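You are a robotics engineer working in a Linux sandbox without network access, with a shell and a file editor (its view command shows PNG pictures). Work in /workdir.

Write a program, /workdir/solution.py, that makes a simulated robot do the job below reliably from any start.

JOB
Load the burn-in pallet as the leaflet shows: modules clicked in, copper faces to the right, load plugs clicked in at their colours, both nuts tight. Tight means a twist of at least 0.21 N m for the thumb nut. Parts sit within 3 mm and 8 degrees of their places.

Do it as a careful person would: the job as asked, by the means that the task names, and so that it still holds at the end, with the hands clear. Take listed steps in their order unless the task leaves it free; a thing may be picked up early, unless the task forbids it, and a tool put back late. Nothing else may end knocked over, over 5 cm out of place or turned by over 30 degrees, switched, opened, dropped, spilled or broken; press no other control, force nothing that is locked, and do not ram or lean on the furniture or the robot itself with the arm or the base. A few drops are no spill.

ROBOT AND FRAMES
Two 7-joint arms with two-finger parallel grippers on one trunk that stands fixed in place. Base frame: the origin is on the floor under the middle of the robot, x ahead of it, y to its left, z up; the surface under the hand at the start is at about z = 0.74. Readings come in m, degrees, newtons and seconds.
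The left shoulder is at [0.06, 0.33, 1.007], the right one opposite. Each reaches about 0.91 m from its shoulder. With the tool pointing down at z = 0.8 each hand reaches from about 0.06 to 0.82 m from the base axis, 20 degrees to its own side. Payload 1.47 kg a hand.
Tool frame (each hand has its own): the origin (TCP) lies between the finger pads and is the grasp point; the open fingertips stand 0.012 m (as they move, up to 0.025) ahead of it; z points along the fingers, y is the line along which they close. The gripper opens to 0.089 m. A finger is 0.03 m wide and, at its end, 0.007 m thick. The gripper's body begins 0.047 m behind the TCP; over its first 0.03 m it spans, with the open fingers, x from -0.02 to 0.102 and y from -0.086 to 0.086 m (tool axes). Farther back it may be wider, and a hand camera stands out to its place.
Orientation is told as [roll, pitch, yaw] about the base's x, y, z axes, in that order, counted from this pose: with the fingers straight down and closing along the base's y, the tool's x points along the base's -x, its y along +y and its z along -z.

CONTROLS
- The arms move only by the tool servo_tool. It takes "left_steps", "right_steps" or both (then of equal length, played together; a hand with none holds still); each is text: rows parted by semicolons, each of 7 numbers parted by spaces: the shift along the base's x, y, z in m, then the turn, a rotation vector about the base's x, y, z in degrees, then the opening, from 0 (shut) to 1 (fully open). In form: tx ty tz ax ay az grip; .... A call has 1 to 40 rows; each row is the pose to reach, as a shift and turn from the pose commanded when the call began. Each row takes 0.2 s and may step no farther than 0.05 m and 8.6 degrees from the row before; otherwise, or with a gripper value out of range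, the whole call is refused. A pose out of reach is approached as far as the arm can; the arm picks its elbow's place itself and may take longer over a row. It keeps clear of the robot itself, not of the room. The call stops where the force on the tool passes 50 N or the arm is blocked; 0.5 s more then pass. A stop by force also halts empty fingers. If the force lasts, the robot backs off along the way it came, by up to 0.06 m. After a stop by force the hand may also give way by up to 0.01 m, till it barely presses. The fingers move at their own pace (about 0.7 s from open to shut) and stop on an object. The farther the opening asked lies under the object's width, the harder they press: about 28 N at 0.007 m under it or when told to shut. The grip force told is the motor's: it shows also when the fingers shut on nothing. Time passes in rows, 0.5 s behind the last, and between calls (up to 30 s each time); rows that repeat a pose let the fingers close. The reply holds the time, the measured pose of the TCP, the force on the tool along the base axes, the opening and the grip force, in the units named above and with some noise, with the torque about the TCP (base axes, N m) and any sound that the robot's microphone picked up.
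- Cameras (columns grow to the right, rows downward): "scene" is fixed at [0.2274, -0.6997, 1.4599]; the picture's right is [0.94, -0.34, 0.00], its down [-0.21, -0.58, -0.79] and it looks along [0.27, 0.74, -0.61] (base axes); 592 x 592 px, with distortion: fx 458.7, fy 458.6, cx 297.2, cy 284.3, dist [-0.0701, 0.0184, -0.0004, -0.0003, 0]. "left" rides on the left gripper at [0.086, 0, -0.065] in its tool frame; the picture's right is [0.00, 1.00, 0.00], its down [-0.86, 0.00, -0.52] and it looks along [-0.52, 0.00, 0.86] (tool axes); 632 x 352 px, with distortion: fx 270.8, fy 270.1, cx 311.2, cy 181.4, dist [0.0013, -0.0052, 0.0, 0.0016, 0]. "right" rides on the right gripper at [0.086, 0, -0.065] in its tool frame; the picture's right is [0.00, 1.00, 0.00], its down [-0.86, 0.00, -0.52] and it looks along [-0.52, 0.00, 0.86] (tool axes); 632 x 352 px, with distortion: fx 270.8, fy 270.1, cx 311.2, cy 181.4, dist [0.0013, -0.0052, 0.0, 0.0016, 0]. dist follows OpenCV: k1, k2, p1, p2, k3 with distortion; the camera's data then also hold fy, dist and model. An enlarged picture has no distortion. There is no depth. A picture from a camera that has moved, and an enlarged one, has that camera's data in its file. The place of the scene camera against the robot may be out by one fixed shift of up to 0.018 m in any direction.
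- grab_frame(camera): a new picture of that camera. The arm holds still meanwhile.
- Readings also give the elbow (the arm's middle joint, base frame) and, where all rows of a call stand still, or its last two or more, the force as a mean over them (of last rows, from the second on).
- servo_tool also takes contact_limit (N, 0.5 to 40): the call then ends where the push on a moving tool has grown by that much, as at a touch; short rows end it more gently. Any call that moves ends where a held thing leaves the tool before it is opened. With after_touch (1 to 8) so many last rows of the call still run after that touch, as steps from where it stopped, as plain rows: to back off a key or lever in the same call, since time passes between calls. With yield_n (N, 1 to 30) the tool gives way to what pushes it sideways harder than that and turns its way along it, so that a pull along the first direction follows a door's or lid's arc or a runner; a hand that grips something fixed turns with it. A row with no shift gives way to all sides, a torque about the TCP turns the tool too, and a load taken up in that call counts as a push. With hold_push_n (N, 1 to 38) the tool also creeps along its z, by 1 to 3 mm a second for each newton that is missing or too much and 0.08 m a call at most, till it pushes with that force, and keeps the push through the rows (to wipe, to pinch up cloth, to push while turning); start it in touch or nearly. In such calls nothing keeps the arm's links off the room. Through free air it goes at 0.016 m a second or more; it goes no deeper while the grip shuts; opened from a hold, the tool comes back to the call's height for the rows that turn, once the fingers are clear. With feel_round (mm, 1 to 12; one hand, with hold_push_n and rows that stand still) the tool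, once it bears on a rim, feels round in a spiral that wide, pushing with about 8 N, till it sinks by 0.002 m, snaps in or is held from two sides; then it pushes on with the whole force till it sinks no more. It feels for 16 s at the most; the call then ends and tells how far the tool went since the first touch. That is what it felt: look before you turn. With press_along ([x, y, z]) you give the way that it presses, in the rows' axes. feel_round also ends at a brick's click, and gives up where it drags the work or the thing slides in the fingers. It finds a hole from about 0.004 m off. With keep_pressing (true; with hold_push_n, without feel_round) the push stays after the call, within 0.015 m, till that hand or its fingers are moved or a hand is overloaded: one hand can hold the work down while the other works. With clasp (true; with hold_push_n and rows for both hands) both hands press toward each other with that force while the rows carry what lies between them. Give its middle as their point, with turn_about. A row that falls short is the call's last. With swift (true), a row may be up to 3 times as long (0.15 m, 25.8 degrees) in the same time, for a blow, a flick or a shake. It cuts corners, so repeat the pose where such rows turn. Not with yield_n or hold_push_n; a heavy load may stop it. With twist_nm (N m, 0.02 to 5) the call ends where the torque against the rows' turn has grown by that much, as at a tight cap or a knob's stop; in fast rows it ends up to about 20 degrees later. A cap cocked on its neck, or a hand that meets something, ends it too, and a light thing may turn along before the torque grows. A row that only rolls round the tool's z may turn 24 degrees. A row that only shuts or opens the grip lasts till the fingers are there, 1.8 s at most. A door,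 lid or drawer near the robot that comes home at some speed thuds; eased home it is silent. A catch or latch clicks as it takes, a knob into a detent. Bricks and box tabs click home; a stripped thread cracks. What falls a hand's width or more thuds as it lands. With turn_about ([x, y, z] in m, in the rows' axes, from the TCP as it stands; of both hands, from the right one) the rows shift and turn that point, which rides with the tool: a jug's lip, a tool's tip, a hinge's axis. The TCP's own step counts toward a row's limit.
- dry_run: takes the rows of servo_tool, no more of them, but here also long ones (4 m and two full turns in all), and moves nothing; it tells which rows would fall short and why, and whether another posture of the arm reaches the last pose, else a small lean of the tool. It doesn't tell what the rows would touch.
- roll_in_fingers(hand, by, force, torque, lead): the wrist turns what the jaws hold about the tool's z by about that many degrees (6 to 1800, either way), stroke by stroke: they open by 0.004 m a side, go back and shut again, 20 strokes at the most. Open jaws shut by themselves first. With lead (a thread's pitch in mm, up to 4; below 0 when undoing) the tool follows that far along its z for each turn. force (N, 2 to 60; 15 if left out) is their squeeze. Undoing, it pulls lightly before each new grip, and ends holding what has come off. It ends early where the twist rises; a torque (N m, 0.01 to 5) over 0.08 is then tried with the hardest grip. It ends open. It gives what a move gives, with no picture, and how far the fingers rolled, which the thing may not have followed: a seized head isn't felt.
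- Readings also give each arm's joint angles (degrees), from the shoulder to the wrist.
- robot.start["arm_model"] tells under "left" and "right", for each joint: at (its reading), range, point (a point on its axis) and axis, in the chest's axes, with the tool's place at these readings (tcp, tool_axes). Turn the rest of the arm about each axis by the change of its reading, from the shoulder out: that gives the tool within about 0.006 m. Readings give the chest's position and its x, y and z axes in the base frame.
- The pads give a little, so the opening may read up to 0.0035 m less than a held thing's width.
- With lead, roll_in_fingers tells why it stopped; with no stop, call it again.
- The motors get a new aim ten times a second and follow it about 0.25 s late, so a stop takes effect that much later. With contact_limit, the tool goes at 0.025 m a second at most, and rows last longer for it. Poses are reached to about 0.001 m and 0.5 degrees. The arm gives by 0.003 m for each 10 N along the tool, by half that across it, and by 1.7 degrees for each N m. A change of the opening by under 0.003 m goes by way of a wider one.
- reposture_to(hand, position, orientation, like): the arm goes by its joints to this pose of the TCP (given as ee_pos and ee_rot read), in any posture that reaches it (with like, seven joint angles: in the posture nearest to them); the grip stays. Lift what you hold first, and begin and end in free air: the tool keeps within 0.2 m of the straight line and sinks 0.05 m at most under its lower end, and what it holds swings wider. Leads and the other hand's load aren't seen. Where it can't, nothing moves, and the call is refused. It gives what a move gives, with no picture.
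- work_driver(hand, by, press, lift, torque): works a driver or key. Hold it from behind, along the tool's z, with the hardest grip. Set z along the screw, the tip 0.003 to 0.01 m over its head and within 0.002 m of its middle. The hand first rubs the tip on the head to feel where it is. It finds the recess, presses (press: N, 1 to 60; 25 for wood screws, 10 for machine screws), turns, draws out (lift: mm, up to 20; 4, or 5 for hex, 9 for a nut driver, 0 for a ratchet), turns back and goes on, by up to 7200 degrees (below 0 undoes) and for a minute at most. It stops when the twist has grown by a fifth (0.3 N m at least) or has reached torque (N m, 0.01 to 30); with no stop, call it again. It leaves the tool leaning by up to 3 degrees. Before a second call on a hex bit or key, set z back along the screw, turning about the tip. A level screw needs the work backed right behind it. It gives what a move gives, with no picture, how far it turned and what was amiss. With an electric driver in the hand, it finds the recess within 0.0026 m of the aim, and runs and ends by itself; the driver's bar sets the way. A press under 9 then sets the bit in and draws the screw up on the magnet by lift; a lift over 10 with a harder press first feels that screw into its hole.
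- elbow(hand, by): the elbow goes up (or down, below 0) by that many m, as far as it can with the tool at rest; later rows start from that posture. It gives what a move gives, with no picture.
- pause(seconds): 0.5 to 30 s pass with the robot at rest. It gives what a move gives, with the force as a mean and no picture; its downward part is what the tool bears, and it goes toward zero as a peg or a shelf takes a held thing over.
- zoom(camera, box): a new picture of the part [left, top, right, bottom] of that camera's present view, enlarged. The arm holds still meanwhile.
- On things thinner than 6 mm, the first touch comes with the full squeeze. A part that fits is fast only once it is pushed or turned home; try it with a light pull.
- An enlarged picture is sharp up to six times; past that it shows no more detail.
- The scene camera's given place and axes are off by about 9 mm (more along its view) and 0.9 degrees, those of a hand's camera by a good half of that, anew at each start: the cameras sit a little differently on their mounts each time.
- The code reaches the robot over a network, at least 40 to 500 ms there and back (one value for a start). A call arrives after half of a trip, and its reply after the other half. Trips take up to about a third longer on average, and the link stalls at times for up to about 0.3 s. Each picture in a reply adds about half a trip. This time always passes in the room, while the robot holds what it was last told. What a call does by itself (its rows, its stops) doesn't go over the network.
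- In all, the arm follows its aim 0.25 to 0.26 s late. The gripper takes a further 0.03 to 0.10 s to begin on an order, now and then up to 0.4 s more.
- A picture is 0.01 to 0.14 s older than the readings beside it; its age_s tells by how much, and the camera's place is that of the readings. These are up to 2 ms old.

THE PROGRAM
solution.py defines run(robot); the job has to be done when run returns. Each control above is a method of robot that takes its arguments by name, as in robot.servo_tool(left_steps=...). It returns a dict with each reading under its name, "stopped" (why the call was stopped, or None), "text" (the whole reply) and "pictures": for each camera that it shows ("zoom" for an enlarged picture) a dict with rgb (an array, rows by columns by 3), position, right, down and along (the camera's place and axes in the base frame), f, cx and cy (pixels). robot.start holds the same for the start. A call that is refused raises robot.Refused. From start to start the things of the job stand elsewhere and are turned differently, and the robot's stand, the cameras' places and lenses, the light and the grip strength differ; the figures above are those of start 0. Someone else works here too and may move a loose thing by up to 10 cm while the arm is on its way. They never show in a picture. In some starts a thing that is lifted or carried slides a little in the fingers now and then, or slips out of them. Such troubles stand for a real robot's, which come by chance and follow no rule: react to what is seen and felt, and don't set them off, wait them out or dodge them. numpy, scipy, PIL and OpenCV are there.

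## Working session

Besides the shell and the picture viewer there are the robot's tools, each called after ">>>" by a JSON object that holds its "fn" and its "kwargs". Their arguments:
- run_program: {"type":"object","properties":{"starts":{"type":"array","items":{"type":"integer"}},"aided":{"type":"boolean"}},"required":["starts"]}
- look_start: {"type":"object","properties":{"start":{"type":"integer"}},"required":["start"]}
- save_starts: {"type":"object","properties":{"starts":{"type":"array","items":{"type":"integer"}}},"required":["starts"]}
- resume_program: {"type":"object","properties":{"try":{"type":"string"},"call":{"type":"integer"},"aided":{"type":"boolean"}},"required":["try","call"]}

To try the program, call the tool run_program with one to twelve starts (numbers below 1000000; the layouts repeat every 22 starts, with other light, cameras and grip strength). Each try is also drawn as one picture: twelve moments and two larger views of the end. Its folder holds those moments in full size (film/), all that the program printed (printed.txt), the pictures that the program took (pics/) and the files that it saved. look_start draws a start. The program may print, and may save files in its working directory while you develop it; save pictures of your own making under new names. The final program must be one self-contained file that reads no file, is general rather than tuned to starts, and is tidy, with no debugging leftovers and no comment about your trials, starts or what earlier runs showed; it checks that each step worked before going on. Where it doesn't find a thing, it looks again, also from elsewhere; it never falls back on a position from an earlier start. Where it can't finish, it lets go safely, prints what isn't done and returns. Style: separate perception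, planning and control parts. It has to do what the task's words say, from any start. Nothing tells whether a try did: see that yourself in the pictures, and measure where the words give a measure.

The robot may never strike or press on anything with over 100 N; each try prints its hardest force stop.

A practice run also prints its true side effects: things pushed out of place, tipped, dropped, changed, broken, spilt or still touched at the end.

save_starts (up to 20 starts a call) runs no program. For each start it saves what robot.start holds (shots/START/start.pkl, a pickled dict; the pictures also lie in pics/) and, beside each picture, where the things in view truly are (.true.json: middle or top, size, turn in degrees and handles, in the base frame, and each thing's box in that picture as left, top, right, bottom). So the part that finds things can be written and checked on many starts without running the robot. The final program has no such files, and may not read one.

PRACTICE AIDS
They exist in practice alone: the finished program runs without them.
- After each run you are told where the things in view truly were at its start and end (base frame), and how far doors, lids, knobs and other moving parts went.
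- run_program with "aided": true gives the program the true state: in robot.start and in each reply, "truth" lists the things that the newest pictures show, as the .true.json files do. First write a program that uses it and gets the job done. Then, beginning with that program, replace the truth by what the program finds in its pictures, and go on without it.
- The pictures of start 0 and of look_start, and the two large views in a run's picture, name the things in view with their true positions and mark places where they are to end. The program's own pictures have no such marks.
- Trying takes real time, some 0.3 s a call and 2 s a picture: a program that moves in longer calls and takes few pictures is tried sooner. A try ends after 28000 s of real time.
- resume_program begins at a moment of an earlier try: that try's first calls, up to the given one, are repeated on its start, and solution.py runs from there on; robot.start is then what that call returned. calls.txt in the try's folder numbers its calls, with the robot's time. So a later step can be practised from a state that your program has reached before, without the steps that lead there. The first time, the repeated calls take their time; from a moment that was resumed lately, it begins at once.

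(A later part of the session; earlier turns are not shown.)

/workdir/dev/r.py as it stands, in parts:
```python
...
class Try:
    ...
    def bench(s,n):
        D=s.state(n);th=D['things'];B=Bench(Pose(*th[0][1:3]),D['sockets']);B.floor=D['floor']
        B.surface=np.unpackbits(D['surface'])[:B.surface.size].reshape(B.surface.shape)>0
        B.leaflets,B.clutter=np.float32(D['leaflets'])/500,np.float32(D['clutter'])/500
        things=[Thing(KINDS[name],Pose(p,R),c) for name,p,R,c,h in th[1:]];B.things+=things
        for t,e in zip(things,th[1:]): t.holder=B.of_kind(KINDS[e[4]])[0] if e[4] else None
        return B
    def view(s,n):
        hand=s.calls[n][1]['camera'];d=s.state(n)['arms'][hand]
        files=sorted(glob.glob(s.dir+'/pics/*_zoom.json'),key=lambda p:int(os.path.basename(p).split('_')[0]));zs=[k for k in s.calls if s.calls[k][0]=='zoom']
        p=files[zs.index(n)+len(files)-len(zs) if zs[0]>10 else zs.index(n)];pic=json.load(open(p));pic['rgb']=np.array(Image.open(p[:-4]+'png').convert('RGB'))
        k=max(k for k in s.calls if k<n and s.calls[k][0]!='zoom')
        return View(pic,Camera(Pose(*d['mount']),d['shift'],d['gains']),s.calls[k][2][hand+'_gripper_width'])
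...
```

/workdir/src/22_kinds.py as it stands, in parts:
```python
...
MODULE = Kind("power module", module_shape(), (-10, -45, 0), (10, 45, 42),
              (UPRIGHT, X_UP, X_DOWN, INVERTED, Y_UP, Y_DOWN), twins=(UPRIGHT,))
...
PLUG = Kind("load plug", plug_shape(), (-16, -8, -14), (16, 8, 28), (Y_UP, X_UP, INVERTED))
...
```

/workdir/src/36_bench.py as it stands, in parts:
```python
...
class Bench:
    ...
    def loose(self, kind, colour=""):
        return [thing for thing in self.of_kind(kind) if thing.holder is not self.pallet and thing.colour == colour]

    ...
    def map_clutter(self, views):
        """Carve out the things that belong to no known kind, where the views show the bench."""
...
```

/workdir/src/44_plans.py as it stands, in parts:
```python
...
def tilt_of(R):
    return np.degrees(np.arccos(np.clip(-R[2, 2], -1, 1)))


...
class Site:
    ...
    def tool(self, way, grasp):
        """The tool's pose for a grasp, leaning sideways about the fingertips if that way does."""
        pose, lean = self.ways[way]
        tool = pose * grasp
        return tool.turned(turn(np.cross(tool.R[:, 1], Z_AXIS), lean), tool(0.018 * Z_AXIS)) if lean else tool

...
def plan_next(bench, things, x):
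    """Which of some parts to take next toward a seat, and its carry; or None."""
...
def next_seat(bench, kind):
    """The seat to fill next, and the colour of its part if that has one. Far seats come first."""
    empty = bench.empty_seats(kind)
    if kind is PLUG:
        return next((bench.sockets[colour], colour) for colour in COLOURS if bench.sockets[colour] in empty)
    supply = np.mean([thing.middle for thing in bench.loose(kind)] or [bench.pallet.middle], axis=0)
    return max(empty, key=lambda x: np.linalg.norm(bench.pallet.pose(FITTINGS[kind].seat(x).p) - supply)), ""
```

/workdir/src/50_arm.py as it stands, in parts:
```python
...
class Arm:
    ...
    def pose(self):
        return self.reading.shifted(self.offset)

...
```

View /tmp/m.png

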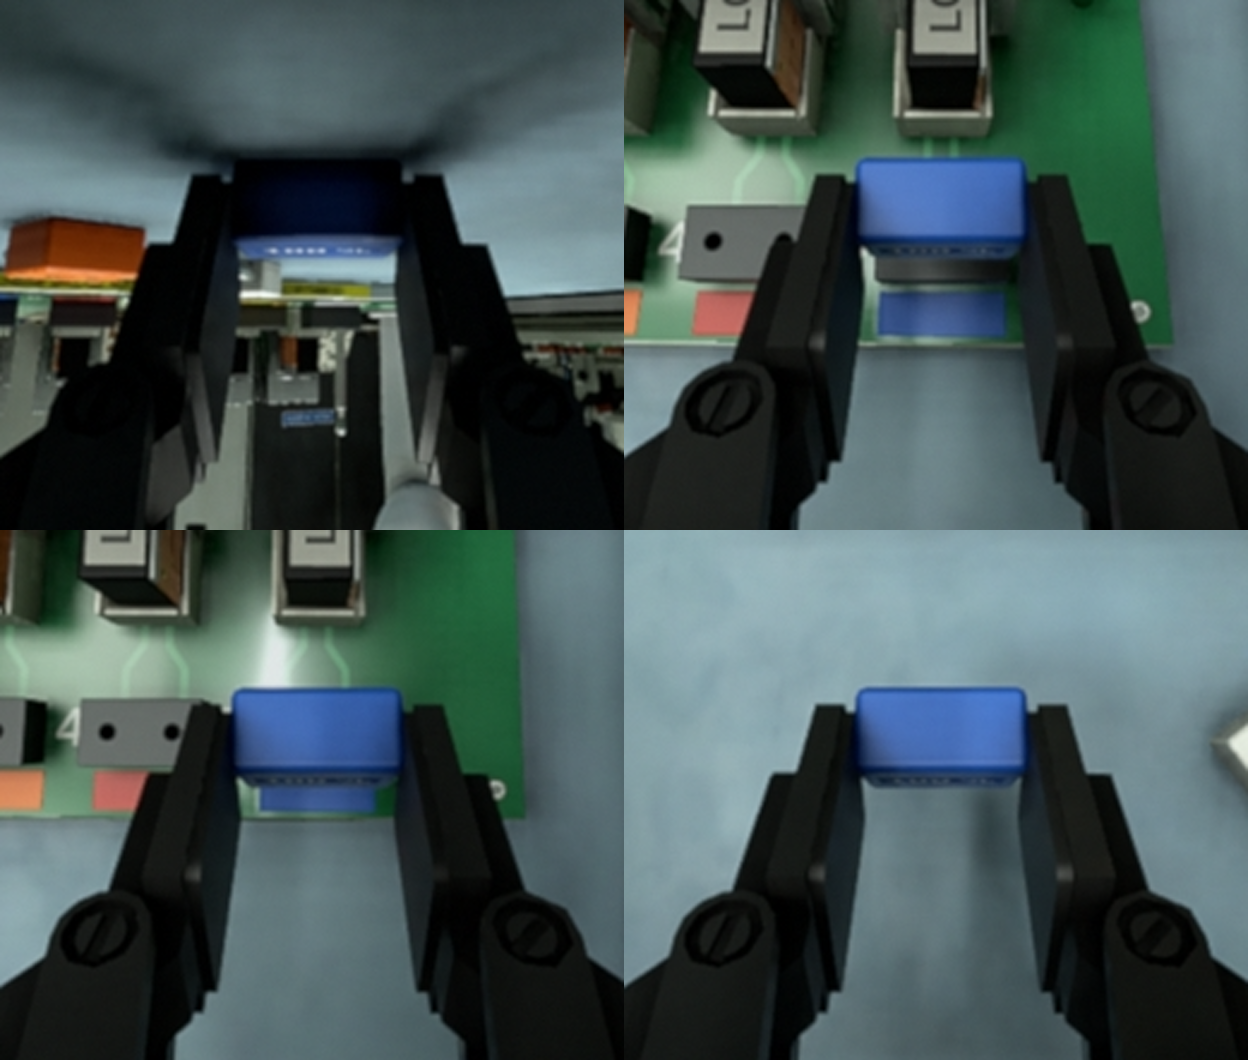

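```bash
cd /workdir; cat src/32_fit.py src/35_hunt.py; sed -n 1,82p src/22_kinds.py; cat src/23_fittings.py
```

```text
# =============================================================================
# Perception: fitting shapes to edges
# =============================================================================

EDGE_STEP = 0.5
GAMMA = 1.8


def slack(shift, degrees, axes=np.eye(3)):
    """How far a pose may be off along and about three axes, as six twists."""
    return np.diag(np.hstack([shift, np.radians(degrees)])) @ np.kron(np.eye(2), axes.T)


class EdgeScan:
    """The edges that a picture shows on short lines across the edges of a shape.

    Each row belongs to one visible point of the shape: where on its line edges peak (offsets, m) and
    how clearly (weights), and how the point moves along the line with a twist of shape or camera.
    """

    def __init__(self, shape, pose, view, reach, covers):
        camera = view.pose
        points, tangents, across, contrast, faint = shape.edges_from(pose.inverse()(camera.p))
        seen = view.sees(pose(points), covers)
        self.count = seen.sum()
        if not self.count:
            return
        points, self.faint = pose(points[seen]), faint[seen]
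        normals = unit(np.cross(tangents[seen] @ pose.R.T, points - camera.p))
        normals *= np.where(dot(normals, across[seen] @ pose.R.T) < 0, -1.0, 1.0)[:, None]
        self.motion = np.hstack([normals, np.cross(points - pose.p, normals),
                                 -normals @ camera.R, -np.cross(points - camera.p, normals) @ camera.R])
        pixels, depth = view.project(points)
        in_picture = normals @ camera.R[:, :2]
        self.pixel = depth / view.f * np.linalg.norm(in_picture, axis=1)
        self.noise = np.hypot(0.6 * self.pixel, 0.4 * MM)
        self.reach = np.maximum(reach, 1.6 * self.pixel)
        self._find_peaks(view, pixels, unit(in_picture), contrast[seen, None])

    def _find_peaks(self, view, pixels, normals, contrast):
        half = int(np.median(self.reach / self.pixel) / EDGE_STEP) + 6
        steps = EDGE_STEP * np.arange(-half, half + 1)
        lines, sideways = pixels[:, None] + steps[:, None] * normals[:, None], normals[:, None, ::-1] * (-1, 1)
        profile = sum(np.float32(view.sample(view.rgb, lines + k * sideways)) for k in (-1, 0, 1)) / 3
        slopes = ndimage.gaussian_filter1d([profile ** GAMMA, profile], 0.8 / EDGE_STEP, axis=2, order=1) / EDGE_STEP
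        light, clearness = np.where(contrast != 0, np.maximum(contrast * slopes.mean(axis=3), 0), np.sqrt(dot(slopes, slopes) / 3))
        before, here, after, clearness = light[:, :-2], light[:, 1:-1], light[:, 2:], clearness[:, 1:-1]
        between = np.clip(0.5 * (before - after) / np.minimum(before - 2 * here + after, -1e-6), -1, 1)
        self.offsets = (steps[1:-1] + EDGE_STEP * between) * self.pixel[:, None]
        self.weights = ((here > before) & (here >= after)) * clearness ** 2 / (clearness ** 2 + WEAK_EDGE ** 2)

    def nearest(self, spread):
        """For each point the offset and weight of the clearest edge, allowing for its distance."""
        merit = self.weights * np.exp(-0.5 * (self.offsets / spread[:, None]) ** 2)
        best = (np.arange(self.count), merit.argmax(axis=1))
        return self.offsets[best], self.weights[best], merit[best]

    def votes(self, twists):
        """How many points would lie on an edge after each twist of the shape."""
        spread = self.noise / self.pixel / EDGE_STEP
        field = ndimage.gaussian_filter1d(self.weights, np.median(spread), axis=1) * np.median(spread)
        steps = (self.motion[:, :6] / (self.pixel[:, None] * EDGE_STEP)) @ twists.T + field.shape[1] / 2
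        return np.take_along_axis(field, np.clip(steps.astype(int), 0, field.shape[1] - 1), axis=1).sum(axis=0)


def scan_edges(shape, pose, views, reach, covers):
    return [scan for scan in (EdgeScan(shape, pose, view, reach, covers) for view in views) if scan.count]


def search_shape(shape, pose, views, freedom, covers=(), count=1):
    """Try every pose within a freedom of up to three ways, in steps of about 1 mm; returns the best few peaks."""
    ways = freedom[freedom.any(axis=1)]
    travel = np.linalg.norm(ways[:, :3], axis=1) + np.linalg.norm(ways[:, 3:], axis=1) * shape.radius
    ticks = [np.linspace(-1, 1, 2 * min(int(t / MM), 10) + 3) for t in travel]
    shares = np.stack(np.meshgrid(*ticks, indexing="ij"), axis=-1).reshape(-1, len(ticks))
    scans = scan_edges(shape, pose, views, np.linalg.norm(travel), covers)
    votes = (1e-3 + sum(scan.votes(shares @ ways) for scan in scans)) * (1 - 0.02 * dot(shares, shares))
    highest = ndimage.maximum_filter(votes.reshape([len(tick) for tick in ticks]), 3).ravel()
    peaks = np.flatnonzero((votes == highest) & (votes > 0.8 * votes.max()))
    return [pose.nudged(shares[peak] @ ways) for peak in peaks[np.argsort(-votes[peaks])[:count]]]


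def fit_shape(shape, pose, views, freedom, reaches=(2, 1.5, 1), covers=(), mount_freedom=None):
    """Move a shape until its edges lie on those of the pictures, looking less far (mm) at each pass.

    With a mount freedom, the mount of the views' camera is corrected as well.
    """
    twists = np.zeros((12, 12))
    twists[:6, :6], twists[6:, 6:] = freedom, 0 if mount_freedom is None else mount_freedom
    moved = np.zeros(12)
    for reach in np.array(reaches) * MM:
        scans = scan_edges(shape, pose, views, reach, covers)
        if not scans:
            break
        error, weight, _ = np.hstack([scan.nearest(0.7 * scan.reach) for scan in scans])
        noise, scale = np.hstack([(scan.noise, 0.3 * scan.reach) for scan in scans])
        jacobian, step = np.vstack([scan.motion for scan in scans]) @ twists.T, np.zeros(12)
        for _ in range(6):
            weighted = jacobian.T * (weight / noise ** 2 / (1 + ((error - jacobian @ step) / scale) ** 2))
            step = np.linalg.solve(weighted @ jacobian + np.eye(12), weighted @ error - moved)
        moved += step
        pose = pose.nudged((step @ twists)[:6])
        if mount_freedom is not None:
            views[0].camera.mount = views[0].camera.mount * Pose().nudged((step @ twists)[6:])
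    return pose


def edge_support(shape, pose, views, covers=()):
    """The share of a shape's visible edges that the pictures bear out."""
    hits = [scan.nearest(scan.noise)[2][~scan.faint] for scan in scan_edges(shape, pose, views, 1.0 * MM, covers)]
    return sum(map(np.sum, hits)) / max(sum(map(len, hits)), 20)


def tone_support(shape, pose, views, covers=(), colour=""):
    """The share of a shape's visible spots that have their colour."""
    good, total = 1.0, 1.0
    for view in views:
        points, tones = shape.spots_from(pose.inverse()(view.pose.p))
        seen = view.sees(pose(points), covers)
        if seen.any():
            hsv, tones = view.colours_at(pose(points[seen])), tones[seen]
            good += sum(has_tone(hsv[tones == tone], own_tone(tone, colour)).sum() for tone in set(tones))
            total += seen.sum()
    return good / total
# =============================================================================
# Perception: finding a part that has landed in any pose
# =============================================================================

SIGHTS = unit([point for point in grid(range(-4, 5), repeat=3) if np.abs(point).max() == 4])
QUARTER_TURNS = Rotation.create_group("O").as_matrix()
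FIRST_TRIALS = 24000
EDGE_BINS = 16
# How far from its place an edge still counts (px), the poses kept, the changes tried on each, and their size (mm).
HUNT_ROUNDS = ((9, 400, 16, 6), (9, 300, 16, 5), (8, 200, 20, 4), (7, 160, 24, 4), (6, 140, 24, 3), (5, 120, 24, 3),
               (4, 80, 32, 2.5), (4, 60, 32, 2), (3, 50, 40, 1.5), (3, 40, 40, 1), (2, 32, 40, 1), (2, 32, 40, 0.6))


def thinned(values, count):
    return values[np.linspace(0, len(values) - 1, count).astype(int)]


@lru_cache
def aspects_of(kind):
    """What shows of a part along each line of sight: edge points, tangents, spots (about its middle) and their tones."""
    aspects = []
    for eye in kind.middle + SIGHTS * (0.2 + 2 * kind.shape.radius):
        points, tangents, _, _, faint = kind.shape.edges_from(eye)
        spots, tones = kind.shape.spots_from(eye)
        if not len(spots):
            spots, tones = kind.middle[None], kind.shape.tones[:1]
        aspects.append((thinned(points[~faint] - kind.middle, 40), thinned(tangents[~faint], 40), thinned(spots - kind.middle, 12),
                        np.searchsorted(np.unique(kind.shape.tones), thinned(tones, 12))))
    return [np.array(column) for column in zip(*aspects)]


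def distances_to(masks, shown):
    """For each pixel the distance to each of some masks; not a number where the view shows nothing."""
    distances = np.dstack([cv2.distanceTransform(np.uint8(~(mask & shown)), cv2.DIST_L2, 3) for mask in masks])
    return np.where(shown[..., None], distances, np.nan)


class Hunt:
    """Tries a great many poses of a part on some views, and improves the best of them round by round.

    The part has to lie between two reliefs: clear of the lower one, and in touch with the upper one.
    Poses are kept as arrays of rotations and middles.
    """

    def __init__(self, kind, colour, views, lower, upper, floor):
        self.kind, self.views, self.reliefs, self.floor = kind, views, (lower, upper), floor
        self.random, self.to_tones, self.to_edges = np.random.default_rng(0), [], []
        bins = np.exp(2j * np.pi * np.arange(EDGE_BINS) / EDGE_BINS)
        for view in views:
            shown, hsv = np.pad(~view.fingers[2:-2, 2:-2], 2), view.hsv
            self.to_tones.append(distances_to([has_tone(hsv, own_tone(tone, colour)) for tone in np.unique(kind.shape.tones)], shown))
            edges, directions = view.edge_pixels, edge_directions(view.smooth)
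            self.to_edges.append(distances_to([edges & (np.abs(np.angle(directions / way)) < 0.6) for way in bins], shown))

    def tinted_points(self, chart):
        """Points over a chart, clear of the known things, that have the part's colours from all sides."""
        places = chart.points().reshape(-1, 2)
        points = np.vstack([np.insert(places, 2, self.floor + height, axis=1) for height in np.arange(0.005, 0.13, 0.006)])
        lower, upper = (FINE_CHART.lookup(relief, points) + self.floor for relief in self.reliefs)
        points = points[(points[:, 2] > lower + 0.002) & (points[:, 2] < upper + 0.05)]
        distances = np.array([view.lookup(to_tones.min(axis=2), points) for view, to_tones in zip(self.views, self.to_tones)])
        return points[(distances < 1).sum(axis=0) - 2 * (distances >= 1).sum(axis=0) >= 2]

    def scores(self, R, middles, reach):
        """How near the edges and colours of each pose lie to those of the views."""
        total, turned = 0.0, R.transpose(0, 2, 1)
        for view, to_edges, to_tones in zip(self.views, self.to_edges, self.to_tones):
            sights = (np.einsum("kij,ki->kj", R, view.pose.p - middles) @ SIGHTS.T).argmax(axis=1)
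            points, tangents, spots, tones = (column[sights] for column in aspects_of(self.kind))
            points, spots = points @ turned + middles[:, None], spots @ turned + middles[:, None]
            bins = np.int32(np.round(np.angle(view.across(points, tangents @ turned)) / np.pi * EDGE_BINS)) % EDGE_BINS
            for distances in (to_edges[(*view.cells(points), bins)], to_tones[(*view.cells(spots), tones)]):
                total += np.nan_to_num(np.maximum(1 - distances / reach, 0), nan=0.5).mean(axis=1)
        return total

    def grounded(self, R, middles):
        """The middles of poses, raised or lowered until the part lies between the reliefs."""
        outline = thinned(self.kind.shape.edges[:, :3], 40) - self.kind.middle
        points = np.vstack([outline, outline[::4] / 3]) @ R.transpose(0, 2, 1) + middles[:, None]
        least, most = ((FINE_CHART.lookup(relief, points) + self.floor - points[..., 2]).max(axis=1) for relief in self.reliefs)
        return middles + np.clip(0.0, least - MM, most + MM)[:, None] * Z_AXIS

    def changed(self, R, middles, size):
        """Each pose after a random change: a shift, and a turn about the vertical, any turn, or a quarter turn."""
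        count, radii = len(R), np.linalg.norm(np.cross(self.kind.corners[:, None] - self.kind.middle, np.eye(3)), axis=2).max(axis=0)
        turns = self.random.normal(size=(count, 3)) * size / radii
        way = self.random.random(count)[:, None]
        turns = np.where(way < 0.35, R[:, 2] * self.random.normal(size=(count, 1)) * size / radii.max(), turns)
        quarters = np.where(way[..., None] > 0.85, self.random.choice(QUARTER_TURNS, count), np.eye(3))
        R = R @ Rotation.from_rotvec(turns).as_matrix() @ quarters
        return R, self.grounded(R, middles + self.random.normal(size=(count, 3)) * size * 0.7)

    def best(self, scores, middles, count):
        """The best poses, with room left for those at other places."""
        order = np.argsort(-scores)
        places = np.unique(np.round(middles[order, :2] / 0.04), axis=0, return_inverse=True)[1].ravel()
        ranks = np.zeros(len(order))
        for place in range(places.max() + 1):
            ranks[places == place] = np.arange((places == place).sum())
        return order[ranks < count / 4][:count]

    def likely_poses(self, chart):
        seeds = self.tinted_points(chart)
        if not len(seeds):
            return []
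        yaws = Rotation.from_rotvec(np.outer(self.random.uniform(0, 2 * np.pi, FIRST_TRIALS // 2), Z_AXIS)).as_matrix()
        R = np.vstack([yaws @ self.random.choice(self.kind.rests, len(yaws)), Rotation.random(len(yaws), self.random).as_matrix()])
        middles = self.grounded(R, self.random.choice(seeds, len(R)) + self.random.normal(size=(len(R), 3)) * 0.003)
        scores = self.scores(R, middles, HUNT_ROUNDS[0][0])
        for reach, count, changes, size in HUNT_ROUNDS:
            kept = self.best(scores, middles, count)
            trials = self.changed(np.repeat(R[kept], changes, axis=0), np.repeat(middles[kept], changes, axis=0), size * MM)
            trials[0][::changes], trials[1][::changes] = R[kept], middles[kept]
            scores = self.scores(*trials, reach)
            kept = scores.reshape(-1, changes).argmax(axis=1) + np.arange(0, len(scores), changes)
            R, middles, scores = trials[0][kept], trials[1][kept], scores[kept]
        return [Pose(middles[k] - R[k] @ self.kind.middle, R[k]) for k in self.best(scores, middles, 16)]


def fit_freely(kind, pose, views, covers):
    """The nearby pose, turned and shifted in any way, that best fits the pictures."""
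    spin = 0 if kind.is_round else 4
    return fit_shape(kind.shape, pose, views, slack((0.003,) * 3, (4, 4, spin), pose.R), (3, 2, 1.5, 1, 1), covers)
HALF_TURN = turn(Z_AXIS, 180)
UPRIGHT, INVERTED = np.eye(3), turn(Y_AXIS, 180)
X_UP, X_DOWN, Y_UP, Y_DOWN = turn(Y_AXIS, -90), turn(Y_AXIS, 90), turn(X_AXIS, 90), turn(X_AXIS, -90)


@dataclass(eq=False)
class Kind:
    """A kind of thing: its looks, its box in mm, the ways it can lie (the usual one first), the turns
    about its middle that leave it as it is, and the likeness from which it counts as found."""
    name: str
    shape: Shape
    low: tuple
    high: tuple
    rests: tuple = (UPRIGHT,)
    twins: tuple = (UPRIGHT, HALF_TURN)
    is_round: bool = False
    sure: float = 0.5

    @cached_property
    def corners(self):
        if self.is_round:
            return np.vstack([ring(16) * self.high[0] + z * Z_AXIS for z in (self.low[2], self.high[2])]) * MM
        return corners_of(self.low, self.high) * MM

    @cached_property
    def middle(self):
        return self.corners.mean(axis=0)

    @cached_property
    def pieces(self):
        """The corners of convex pieces that together hold the thing."""
        if self is not PALLET:
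            return [self.corners]
        studs = [np.vstack([ring(8) * 4 + (x, ROW_Y, z) for z in (0, STUD_TOP)]) * MM for x in STUD_X]
        floors = [corners_of((x - 14, ROW_Y - 49, 0), (x + 14, ROW_Y + 49, 18)) * MM for x in SLOT_X]
        return studs + floors + [corners_of(*box) for box in self.shape.solids]

    def resting(self, rest, x, y, floor, yaw):
        """Its pose when it lies on a floor with its middle over a point."""
        R = turn(Z_AXIS, yaw) @ rest
        return Pose((x, y, floor) - (R @ self.middle) * (1, 1, 0) - (self.corners @ R[2]).min() * Z_AXIS, R)

    def twin_poses(self, pose):
        """All the poses that look like this one."""
        spins = [turn(Z_AXIS, spin) for spin in range(0, 360, 15 if self.is_round else 360)]
        return [pose * Pose().turned(spin @ twin, self.middle) for twin in self.twins for spin in spins]


PALLET = Kind("pallet", pallet_shape(), (-170, -85, 0), (170, 85, BOARD_TOP), twins=(UPRIGHT,))
RACK = Kind("rack", rack_shape(), (-20, -92, 0), (20, 92, RACK_TOP))
MODULE = Kind("power module", module_shape(), (-10, -45, 0), (10, 45, 42),
              (UPRIGHT, X_UP, X_DOWN, INVERTED, Y_UP, Y_DOWN), twins=(UPRIGHT,))
SINK = Kind("heat sink", sink_shape(), (-19, -20.4, 0), (19, 20.4, 54), (UPRIGHT, X_UP, Y_UP, INVERTED))
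PLUG = Kind("load plug", plug_shape(), (-16, -8, -14), (16, 8, 28), (Y_UP, X_UP, INVERTED))
SLEEVE = Kind("sleeve", sleeve_shape(), (-11, -11, 0), (11, 11, 66), (UPRIGHT, X_UP), (UPRIGHT, INVERTED), True, 0.68)
BAR = Kind("locking bar", bar_shape(), (-165, -14, 0), (165, 14, 12), (UPRIGHT, Y_UP), (UPRIGHT, HALF_TURN, INVERTED, INVERTED @ HALF_TURN))
NUT = Kind("thumb nut", nut_shape(), (-15, -15, 0), (15, 15, 18), (UPRIGHT, INVERTED, X_UP), (UPRIGHT,), True)
PARTS = {MODULE: 5, SINK: 5, PLUG: 5, SLEEVE: 2, BAR: 1, NUT: 2}


@dataclass(eq=False)
class Thing:
    """A thing on the bench. Its holder is the pallet or rack that it sits in."""
    kind: Kind
    pose: Pose
    colour: str = ""
    holder: "Thing" = None

    def __str__(self):
        return f"{self.colour} {self.kind.name}".strip()

    @property
    def middle(self):
        return self.pose(self.kind.middle)

    def overlaps(self, other):
        for a, b in ((self, other), (other, self)):
            core = b.pose.inverse()(a.pose(a.kind.middle + np.linspace(0, 0.8, 5)[:, None, None]
                                           * (a.kind.corners - a.kind.middle))) / MM
            if ((core > b.kind.low) & (core < b.kind.high)).all(axis=-1).any():
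                return True
        return False


@dataclass(frozen=True)
class Fitting:
    """How a kind of part goes in: its seats (mm, on the pallet), the way from the first touch to the
    seat (mm), the most that the tool may be tilted, the push (N), whether it clicks, and how far it is
    then screwed down (mm)."""
    xs: tuple
    y: float
    z: float
    entry: float
    tilt: float
    push: float
    clicks: bool = False
    thread: float = 0.0

    @property
    def locks(self):
        return self.clicks or self.thread > 0

    def seat(self, x):
        return Pose(np.array([x, self.y, self.z]) * MM)


FITTINGS = {
    MODULE: Fitting(SLOT_X, ROW_Y, 18, entry=16, tilt=30, push=20, clicks=True),
    SINK: Fitting(SLOT_X, ROW_Y, 26, entry=34, tilt=30, push=8),
    PLUG: Fitting(SLOT_X, SOCKET_Y, 30, entry=14, tilt=66, push=12, clicks=True),
    SLEEVE: Fitting(STUD_X, ROW_Y, 14, entry=92, tilt=30, push=8),
    BAR: Fitting((0,), ROW_Y, 80, entry=26, tilt=12, push=8),
    NUT: Fitting(STUD_X, ROW_Y, 100.3, entry=6, tilt=0, push=6, thread=8.3),
}
THREAD_PITCH = 1.25
```

```bash
cd /workdir/dev; cat > u3.py <<'E'
from r import *
np.set_printoptions(precision=1,suppress=True)
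def show(c): return c and '%s %s w%.0f c%.1f pick %s t%.0f -> %s t%.0f'%(c.use,c.hand,c.width*1e3,c.cost,c.pick.tool.p*1e3,tilt_of(c.pick.tool.R),c.place.tool.p*1e3,tilt_of(c.place.tool.R))
for name,n,kind in (('018_start0',273,PLUG),('018_start6',130,MODULE),('018_start7',300,PLUG)):
    T=Try(name);n=max(k for k in T.states if k<=n);B=T.bench(n)
    zs=[k for k in T.calls if T.calls[k][0]=='zoom' and k<=n][-5:]
    x,colour=next_seat(B,kind);things=B.loose(kind,colour);print(name,n,[(str(t),t.middle*1e3,t.pose.R[2]) for t in things])
    B.map_clutter([T.view(k) for k in zs])
    t0=time.time();p=plan_next(B,things,x);print(show(p and p[1]),time.time()-t0)
E
python3 u3.py; grep -nE "== ADV|MISHAP|= hunt|take_in" ../runs/018_start7/log.txt | sed -n 15,40p | cut -c1-200
```

```text
018_start0 273 [('orange load plug', array([ 876.6, -142.1,  746.6]), array([-0.,  1., -0.]))]
carry right w32 c17.5 pick [ 869.2 -150.2  769.7] t50 -> [436.4 226.4 770.6] t50 2.54109525680542
018_start6 130 [('power module', array([479.2,  94. , 756.2]), array([-0.9,  0. , -0.4]))]
carry left w42 c18.1 pick [468.9  96.8 779.5] t31 -> [297.3  45.9 787.6] t70 5.815537691116333
018_start7 296 [('blue load plug', array([ 420.3, -137.6,  745.6]), array([-0.1,  1. , -0. ]))]
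carry right w42 c11.2 pick [ 432.4 -135.3  767.5] t4 -> [ 433.7 -151.3  768.6] t0 3.0527076721191406
367:== ADVANCE heat sink call 223 t 598 real 1000 cpu 76
368:== ADVANCE load plug call 223 t 598 real 1000 cpu 76
423:!! MISHAP the blue load plug does not go in [624.5 -31.2 808.8]
446:  = hunt blue load plug at [ 422.  -158.   760.4] reach 0.17 views 3 -> 0.69 blue load plug@P(421.1 -144.8 746.2 y-171.9 t87.0) truth-est [106.6 -19.1   2.2] yaw -138.0 tilt 90 cpu5.7
455:  = hunt blue load plug at [ 420.4 -137.9  745.8] reach 0.04 views 5 -> 0.67 blue load plug@P(421.1 -144.9 746.3 y7.9 t87.4) truth-est [106.7 -19.    2. ] yaw -138.0 tilt 90 cpu15.6
456:  = take_in blue load plug@P(421.1 -144.9 746.3 y7.9 t87.4) seated False cpu0.0
469:== ADVANCE load plug call 281 t 775 real 1279 cpu 105
488:  = hunt blue load plug at [ 420.3 -138.   746. ] reach 0.17 views 3 -> 0.64 blue load plug@P(421.0 -144.7 746.2 y-174.1 t89.8) truth-est [106.7 -19.2   1.7] yaw -138.0 tilt 90 cpu5.8
496:  = hunt blue load plug at [ 420.3 -137.8  746.3] reach 0.04 views 5 -> 0.70 blue load plug@P(421.0 -144.5 746.0 y9.0 t87.3) truth-est [106.7 -19.4   2.4] yaw -138.0 tilt 90 cpu8.5
497:  = take_in blue load plug@P(421.0 -144.5 746.0 y9.0 t87.3) seated False cpu0.0
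498:== ADVANCE load plug call 296 t 852 real 1419 cpu 150
512:  = hunt blue load plug at [ 420.3 -137.6  745.6] reach 0.17 views 3 -> 0.61 blue load plug@P(421.4 -144.9 747.1 y-174.6 t89.6) truth-est [106.3 -19.    0.9] yaw -138.0 tilt 90 cpu6.6
521:  = hunt blue load plug at [ 420.7 -138.   747.1] reach 0.04 views 5 -> 0.64 blue load plug@P(421.1 -144.4 745.0 y9.1 t88.2) truth-est [106.6 -19.6   3.2] yaw -138.0 tilt 90 cpu10.8
522:  = take_in blue load plug@P(421.1 -144.4 745.0 y9.1 t88.2) seated False cpu0.0
523:== ADVANCE load plug call 309 t 922 real 1540 cpu 196
538:  = hunt blue load plug at [ 420.4 -137.4  744.8] reach 0.17 views 3 -> 0.61 blue load plug@P(421.2 -145.4 743.9 y-175.0 t87.1) truth-est [106.5 -18.6   3.7] yaw -138.0 tilt 90 cpu5.3
546:  = hunt blue load plug at [ 420.5 -138.4  744.3] reach 0.04 views 5 -> 0.67 blue load plug@P(421.0 -144.3 744.9 y9.0 t88.0) truth-est [106.7 -19.7   3.3] yaw -138.0 tilt 90 cpu6.6
547:  = take_in blue load plug@P(421.0 -144.3 744.9 y9.0 t88.0) seated False cpu0.0
548:== ADVANCE load plug call 322 t 984 real 1650 cpu 234
563:  = hunt blue load plug at [ 420.3 -137.3  744.7] reach 0.17 views 3 -> 0.59 blue load plug@P(421.1 -145.8 744.3 y-173.7 t88.8) truth-est [106.7 -18.2   3.6] yaw -138.0 tilt 90 cpu5.9
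572:  = hunt blue load plug at [ 420.3 -138.8  744.4] reach 0.04 views 5 -> 0.63 blue load plug@P(421.3 -144.8 746.4 y9.2 t88.1) truth-est [106.4 -19.2   1.8] yaw -138.0 tilt 90 cpu5.9
573:  = take_in blue load plug@P(421.3 -144.8 746.4 y9.2 t88.1) seated False cpu0.0
574:== ADVANCE load plug call 336 t 1052 real 1767 cpu 271
588:  = hunt blue load plug at [ 420.6 -137.8  746.2] reach 0.17 views 3 -> 0.58 blue load plug@P(421.5 -145.0 747.3 y9.6 t89.3) truth-est [106.2 -19.    0.7] yaw -138.0 tilt 90 cpu4.7
596:  = hunt blue load plug at [ 420.8 -138.   747.3] reach 0.04 views 5 -> 0.68 blue load plug@P(421.0 -144.4 745.0 y9.2 t87.5) truth-est [106.7 -19.6   3.3] yaw -138.0 tilt 90 cpu6.5
597:  = take_in blue load plug@P(421.0 -144.4 745.0 y9.2 t87.5) seated False cpu0.0
```

```bash
cd /workdir; cat src/34_detect.py; cat src/10_geometry.py | sed -n 1,117p
```

```text
# =============================================================================
# Perception: finding things
# =============================================================================

AREA = ((0.15, -0.75), (1.05, 0.85))


class Chart:
    """A square grid over a piece of the bench; rows run along x, columns along y."""

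    def __init__(self, low, high, cell):
        self.low, self.cell = np.array(low[:2], float), cell
        self.shape = tuple(np.int32(np.ceil((np.array(high[:2]) - self.low) / cell)))

    def cells(self, points):
        return (np.asarray(points)[..., :2] - self.low) / self.cell

    def places(self, cells):
        return self.low + np.asarray(cells) * self.cell

    def lookup(self, values, points):
        rows, columns = np.moveaxis(np.clip(np.int32(self.cells(points) + 0.5), 0, np.array(self.shape) - 1), -1, 0)
        return values[rows, columns]

    def points(self):
        return self.places(np.dstack(np.indices(self.shape)))

    def draw(self, values, corners, value, margin):
        """Fill the convex outline of some corners, grown by a margin."""
        outline = cv2.convexHull(np.int32(16 * self.cells(corners)[:, ::-1]))
        cv2.fillConvexPoly(values, outline, value, shift=4)
        cv2.polylines(values, [outline], True, value, max(1, round(2 * margin / self.cell)), shift=4)

    def flatten(self, view, image, height, border=cv2.BORDER_REPLICATE):
        """An image of a view, laid onto a level plane."""
        inverse = view.pose.inverse()
        lens = np.array([(view.f, 0, view.centre[0]), (0, view.f, view.centre[1]), (0, 0, 1)])
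        plane = np.column_stack([self.cell * inverse.R[:, 1], self.cell * inverse.R[:, 0], inverse((*self.low, height))])
        flags = cv2.INTER_LINEAR | cv2.WARP_INVERSE_MAP
        return cv2.warpPerspective(image, lens @ plane, self.shape[::-1], flags=flags, borderMode=border)

    def marked(self, view, mask, height):
        """The cells of a level plane that lie well inside a mask of a view."""
        return cv2.erode(self.flatten(view, np.uint8(mask), height, cv2.BORDER_CONSTANT), np.ones((3, 3))) > 0

    def fused_edges(self, views, height):
        """The direction across edges on a level plane, fused over views."""
        total, weight = np.zeros(self.shape, np.complex64), np.zeros(self.shape, np.float32)
        for view in views:
            seen = self.marked(view, view.clear, height)
            total += seen * edge_directions(self.flatten(view, view.smooth, height))
            weight += seen
        return total / (weight + 0.2)


class Matcher:
    """Slides patterns of weighted cells over a chart's values."""

    def __init__(self, values):
        self.shape = values.shape
        self.spectrum = fft.fft2(np.complex64(values), [fft.next_fast_len(count + 40) for count in self.shape])

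    def match(self, cells, weights):
        pattern = np.zeros_like(self.spectrum)
        np.add.at(pattern, tuple((np.int32(np.round(cells[:, :2])) % pattern.shape).T), weights)
        return fft.ifft2(self.spectrum * fft.fft2(pattern).conj()).real[:self.shape[0], :self.shape[1]]


def disc(radius):
    return cv2.getStructuringElement(cv2.MORPH_ELLIPSE, (2 * int(radius) + 1,) * 2)


def outline_from_above(kind):
    """A resting thing's pose about the middle of its top, and that top's edge points, directions and height."""
    pose = kind.resting(kind.rests[0], 0, 0, 0, 0)
    points, tangents, *_ = kind.shape.edges_from(pose.inverse()(100 * Z_AXIS))
    points, tangents = pose(points), tangents @ pose.R.T
    height = np.median(points[:, 2])
    level, near = (np.abs(points[:, 2] - height) < limit for limit in (0.002, 0.01))
    middle = (points[level].min(axis=0) + points[level].max(axis=0)) / 2 * (1, 1, 0)
    return pose.shifted(-middle), points[near] - middle, np.arctan2(tangents[near, 1], tangents[near, 0]), height


def candidates(kind, views, chart, floor, allowed, count):
    """Places where the edges in the pictures match the top of a resting thing: its poses there, turned each way."""
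    pose, points, directions, height = outline_from_above(kind)
    edges = Matcher(chart.fused_edges(views, floor + height))
    yaws = np.linspace(0, 180, min(int(kind.shape.radius / chart.cell) + 8, 60), endpoint=False)
    turns = (0, 90, 180, 270) if kind in (PLUG, SINK) else (0, 180)
    if kind.is_round:
        yaws = turns = [0.0]
    elif kind is PLUG:
        yaws = np.hstack([yaws, yaws + 180])
    best, best_yaw = np.zeros(chart.shape, np.float32), np.zeros(chart.shape)
    for yaw in yaws:
        across = -np.exp(2j * (directions + np.radians(yaw)))
        score = edges.match(points @ turn(Z_AXIS, yaw).T / chart.cell, across / len(across))
        best_yaw[score > best], best = yaw, np.maximum(score, best)
    best *= allowed
    peaks = np.argwhere((best == ndimage.maximum_filter(best, 9)) & (best > 0.12))
    peaks = peaks[np.argsort(-best[tuple(peaks.T)])[:count]]
    return [[flat_pose(*chart.places(cell), floor, best_yaw[tuple(cell)] + more) * pose for more in turns]
            for cell in peaks]


def views_of(point, views, count, covers=()):
    """The few views that show a point best."""
    views = [view for view in views if view.sees(point[None], covers)[0]]
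    return sorted(views, key=lambda view: np.linalg.norm(view.pose.p - point))[:count]


def level_slack(kind, pose, shift, degrees):
    """The freedom of a thing that may slide and turn on the bench."""
    is_upright_rod = kind.is_round and abs(pose.R[2, 2]) > 0.5
    return slack((shift, shift, 0), (0, 0, 0 if is_upright_rod else min(degrees, np.degrees(1.5 * shift / kind.shape.radius))))


def settle_on_edges(kind, pose, views, covers=(), shift=0.008, degrees=8.0):
    """The nearby pose, at the same height, that best fits the pictures; and how well it does."""
    freedom = level_slack(kind, pose, shift, degrees)
    fitted = fit_shape(kind.shape, search_shape(kind.shape, pose, views, freedom, covers)[0], views, freedom, covers=covers)
    return fitted, edge_support(kind.shape, fitted, views, covers) * tone_support(kind.shape, fitted, views, covers)


def refit(kind, pose, views, covers, shift, degrees):
    """The pose of a thing that probably has not moved, and how well it fits, allowing for shadows on it."""
    freedom, fits = level_slack(kind, pose, shift, degrees), []
    for start in (pose, *search_shape(kind.shape, pose, views, freedom, covers, count=3)):
        fitted = fit_shape(kind.shape, start, views, freedom, covers=covers)
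        edges = edge_support(kind.shape, fitted, views, covers)
        fits.append((edges - 0.06 * min(farthest_move(kind, pose, fitted) / 0.003, 1.0), edges, fitted))
    _, edges, fitted = max(fits, key=lambda fit: fit[0])
    return fitted, edges * (1 + tone_support(kind.shape, fitted, views, covers)) / 2


def farthest_move(kind, before, after):
    """How far the corner of a thing moves that moves most between two poses."""
    return np.linalg.norm(after(kind.corners) - before(kind.corners), axis=1).max()


def detect(kind, views, chart, floor, allowed, count, covers):
    """Likely poses of a kind of thing that lies as usual, each with how well it fits."""
    found = []
    for poses in candidates(kind, views, chart, floor, allowed, 25 * count):
        near = views_of(poses[0](kind.middle), views, 4, covers)
        poses = [pose for pose in poses if near and tone_support(kind.shape, pose, near, covers) > 0.4]
        if poses:
            found.append(max((settle_on_edges(kind, pose, near, covers) for pose in poses), key=lambda fit: fit[1]))
        if len(found) >= 2 * count + 3:
            break
    return found


def guess_pallet(views, floor):
    """Where a rectangle of the pallet's size holds the most green: its pose, turned either way."""
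    chart, height = Chart(*AREA, 0.004), floor + BOARD_TOP * MM
    green = sum(np.float32(chart.marked(view, has_tone(view.hsv, "green") & view.clear, height)) for view in views)
    seen = sum(np.float32(chart.marked(view, view.clear, height)) for view in views)
    share, guesses = Matcher(np.minimum(2 * green / np.maximum(seen, 1), 1)), []
    points = np.array(list(grid(range(-188, 189, 4), range(-104, 105, 4), [0])))
    weights = np.where((np.abs(points) < PALLET.high).all(axis=1), 1.0, -1.0)
    for yaw in range(0, 180, 2):
        score = share.match(points @ turn(Z_AXIS, yaw).T * MM / chart.cell, weights)
        guesses.append((score.max(), *chart.places(np.unravel_index(score.argmax(), score.shape)), yaw))
    _, x, y, yaw = max(guesses)
    return [flat_pose(x, y, floor, yaw + more) for more in (0, 180)]


def calibrate(guesses, close_views, other_views):
    """Correct a camera's mount on the pallet; returns the pallet's pose and how well it fits."""
    fits = []
    for guess in guesses:
        close_views[0].camera.mount = Pose()
        pose = search_shape(PALLET.shape, guess, close_views[:1], slack((0.016, 0.016, 0), (0, 0, 3)))[0]
        for views, reaches in ((close_views, (12, 10, 8, 6, 6, 4, 4, 3, 2, 2)), (close_views + other_views, (2, 1.5, 1))):
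            pose = fit_shape(PALLET.shape, pose, views, slack((0.02, 0.02, 0.005), (0, 0, 5)), reaches,
                             mount_freedom=slack((0.005,) * 3, (0.6,) * 3))
        fits.append((edge_support(PALLET.shape, pose, close_views), pose, close_views[0].camera.mount))
    support, pose, close_views[0].camera.mount = max(fits, key=lambda fit: fit[0])
    return pose, support


def read_labels(pallet, views):
    """The socket that belongs to each colour, from the labels on the pallet."""
    votes = []
    for x in SLOT_X:
        label = pallet(np.array(list(grid((x - 10, x, x + 10), [LABEL_Y - 2], [BOARD_TOP]))) * MM)
        seen = [(view, label[view.sees(label, [(pallet, PALLET.shape.solids)])]) for view in views]
        hsv = np.vstack([np.zeros((1, 3))] + [view.colours_at(spots) for view, spots in seen if len(spots)])
        votes.append([has_tone(hsv, colour).mean() for colour in COLOURS])
    return {COLOURS[colour]: SLOT_X[socket] for socket, colour in zip(*linear_sum_assignment(votes, maximize=True))}


def right_way_round(kind, pose, views, covers):
    """A module's pose, turned by half if the white clip on its top shows at the opposite corner. Others stay as they are."""
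    if kind is not MODULE:
        return pose
    corners = [pose(MODULE_CLIP * (side, side, 1)) for side in SIDES]
    views = [view for view in views if view.sees(np.vstack(corners), [(pose, kind.shape.solids), *covers]).all()]
    opposite, clip = (sum(view.colours_at(corner)[:, 2].sum() for view in views) for corner in corners)
    return pose * Pose(R=HALF_TURN) if opposite > 1.4 * clip else pose


def plug_colour(pose, views, covers):
    return max(COLOURS, key=lambda colour: tone_support(PLUG.shape, pose, views, covers, colour))
# =============================================================================
# Geometry
# =============================================================================

X_AXIS, Y_AXIS, Z_AXIS = np.eye(3)
MM = 1e-3


def unit(v):
    v = np.asarray(v, float)
    return v / np.maximum(np.linalg.norm(v, axis=-1, keepdims=True), 1e-12)


def dot(a, b):
    return np.einsum("...i,...i->...", a, b)


def ring(count):
    """Level unit vectors all the way round."""
    angles = 2 * np.pi * np.arange(count) / count
    return np.column_stack([np.cos(angles), np.sin(angles), np.zeros(count)])


def corners_of(low, high):
    return np.array(list(itertools.product(*zip(low, high))), float)


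def turn(axis, degrees):
    """Rotation matrix about an axis."""
    return Rotation.from_rotvec(unit(axis) * np.radians(degrees)).as_matrix()


def rotation_vector(matrix):
    return Rotation.from_matrix(matrix).as_rotvec(degrees=True)


def wrap(degrees):
    return (degrees + 180.0) % 360.0 - 180.0


class Pose:
    """A rigid transform: rotation R, then shift p."""

    def __init__(self, p=(0.0, 0.0, 0.0), R=None):
        self.p = np.array(p, float)
        self.R = np.eye(3) if R is None else np.array(R, float)

    def __mul__(self, other):
        return Pose(self.R @ other.p + self.p, self.R @ other.R)

    def __call__(self, points):
        return np.asarray(points, float) @ self.R.T + self.p

    def inverse(self):
        return Pose(-self.R.T @ self.p, self.R.T)

    def shifted(self, shift):
        return Pose(self.p + shift, self.R)

    def raised(self, height):
        return self.shifted(height * Z_AXIS)

    def turned(self, rotation, about=None):
        """This pose after a rotation in the parent frame about a point (its own origin by default)."""
        about = self.p if about is None else about
        return Pose(about + rotation @ (self.p - about), rotation @ self.R)

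    def nudged(self, twist):
        """This pose after a small shift and turn (radians) about its origin, in the parent frame."""
        return self.turned(Rotation.from_rotvec(twist[3:]).as_matrix()).shifted(twist[:3])

    def toward(self, other, share):
        """The pose that lies a share of the way to another."""
        twist = np.hstack([other.p - self.p, np.radians(rotation_vector(other.R @ self.R.T))])
        return self.nudged(share * twist)

    def gap(self, other):
        """Distance and angle in degrees to another pose."""
        return np.linalg.norm(self.p - other.p), np.linalg.norm(rotation_vector(other.R @ self.R.T))

    @property
    def yaw(self):
        return np.degrees(np.arctan2(self.R[1, 0], self.R[0, 0]))


def flat_pose(x, y, z, yaw=0.0):
    return Pose((x, y, z), turn(Z_AXIS, yaw))


def evenly_spaced(path, shift, degrees):
    """Poses along a path, after its first, no farther apart than a shift and a turn; corners are kept."""
    poses = []
    for a, b in zip(path, path[1:]):
        distance, angle = a.gap(b)
        count = max(1, int(np.ceil(max(distance / shift, angle / degrees) - 1e-6)))
        poses += [a.toward(b, (k + 1) / count) for k in range(count)]
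    return poses


def nearest_on(path, point):
    """The pose along a path that lies nearest to a point."""
    shares = [np.clip(dot(point - a.p, b.p - a.p) / max(dot(b.p - a.p, b.p - a.p), 1e-12), 0, 1) for a, b in zip(path, path[1:])]
    return min(map(Pose.toward, path, path[1:], shares), key=lambda pose: np.linalg.norm(pose.p - point))


def first_hits(starts, rays, boxes):
    """The share of each ray at which it enters one of some axis-aligned boxes (low and high corners), else infinity."""
    enter, leave = np.zeros((len(boxes), len(rays))), np.ones((len(boxes), len(rays)))
    for k in range(3 if len(boxes) else 0):
        slope = 1.0 / np.where(np.abs(rays[:, k]) < 1e-9, 1e-9, rays[:, k])
        a, b = (boxes[:, 0, k, None] - starts[..., k]) * slope, (boxes[:, 1, k, None] - starts[..., k]) * slope
        enter, leave = np.maximum(enter, np.minimum(a, b)), np.minimum(leave, np.maximum(a, b))
    return np.where(enter < leave, enter, np.inf).min(axis=0, initial=np.inf)


def hidden_by_boxes(points, eye, boxes):
    return first_hits(points, eye - points, boxes) < np.inf
```

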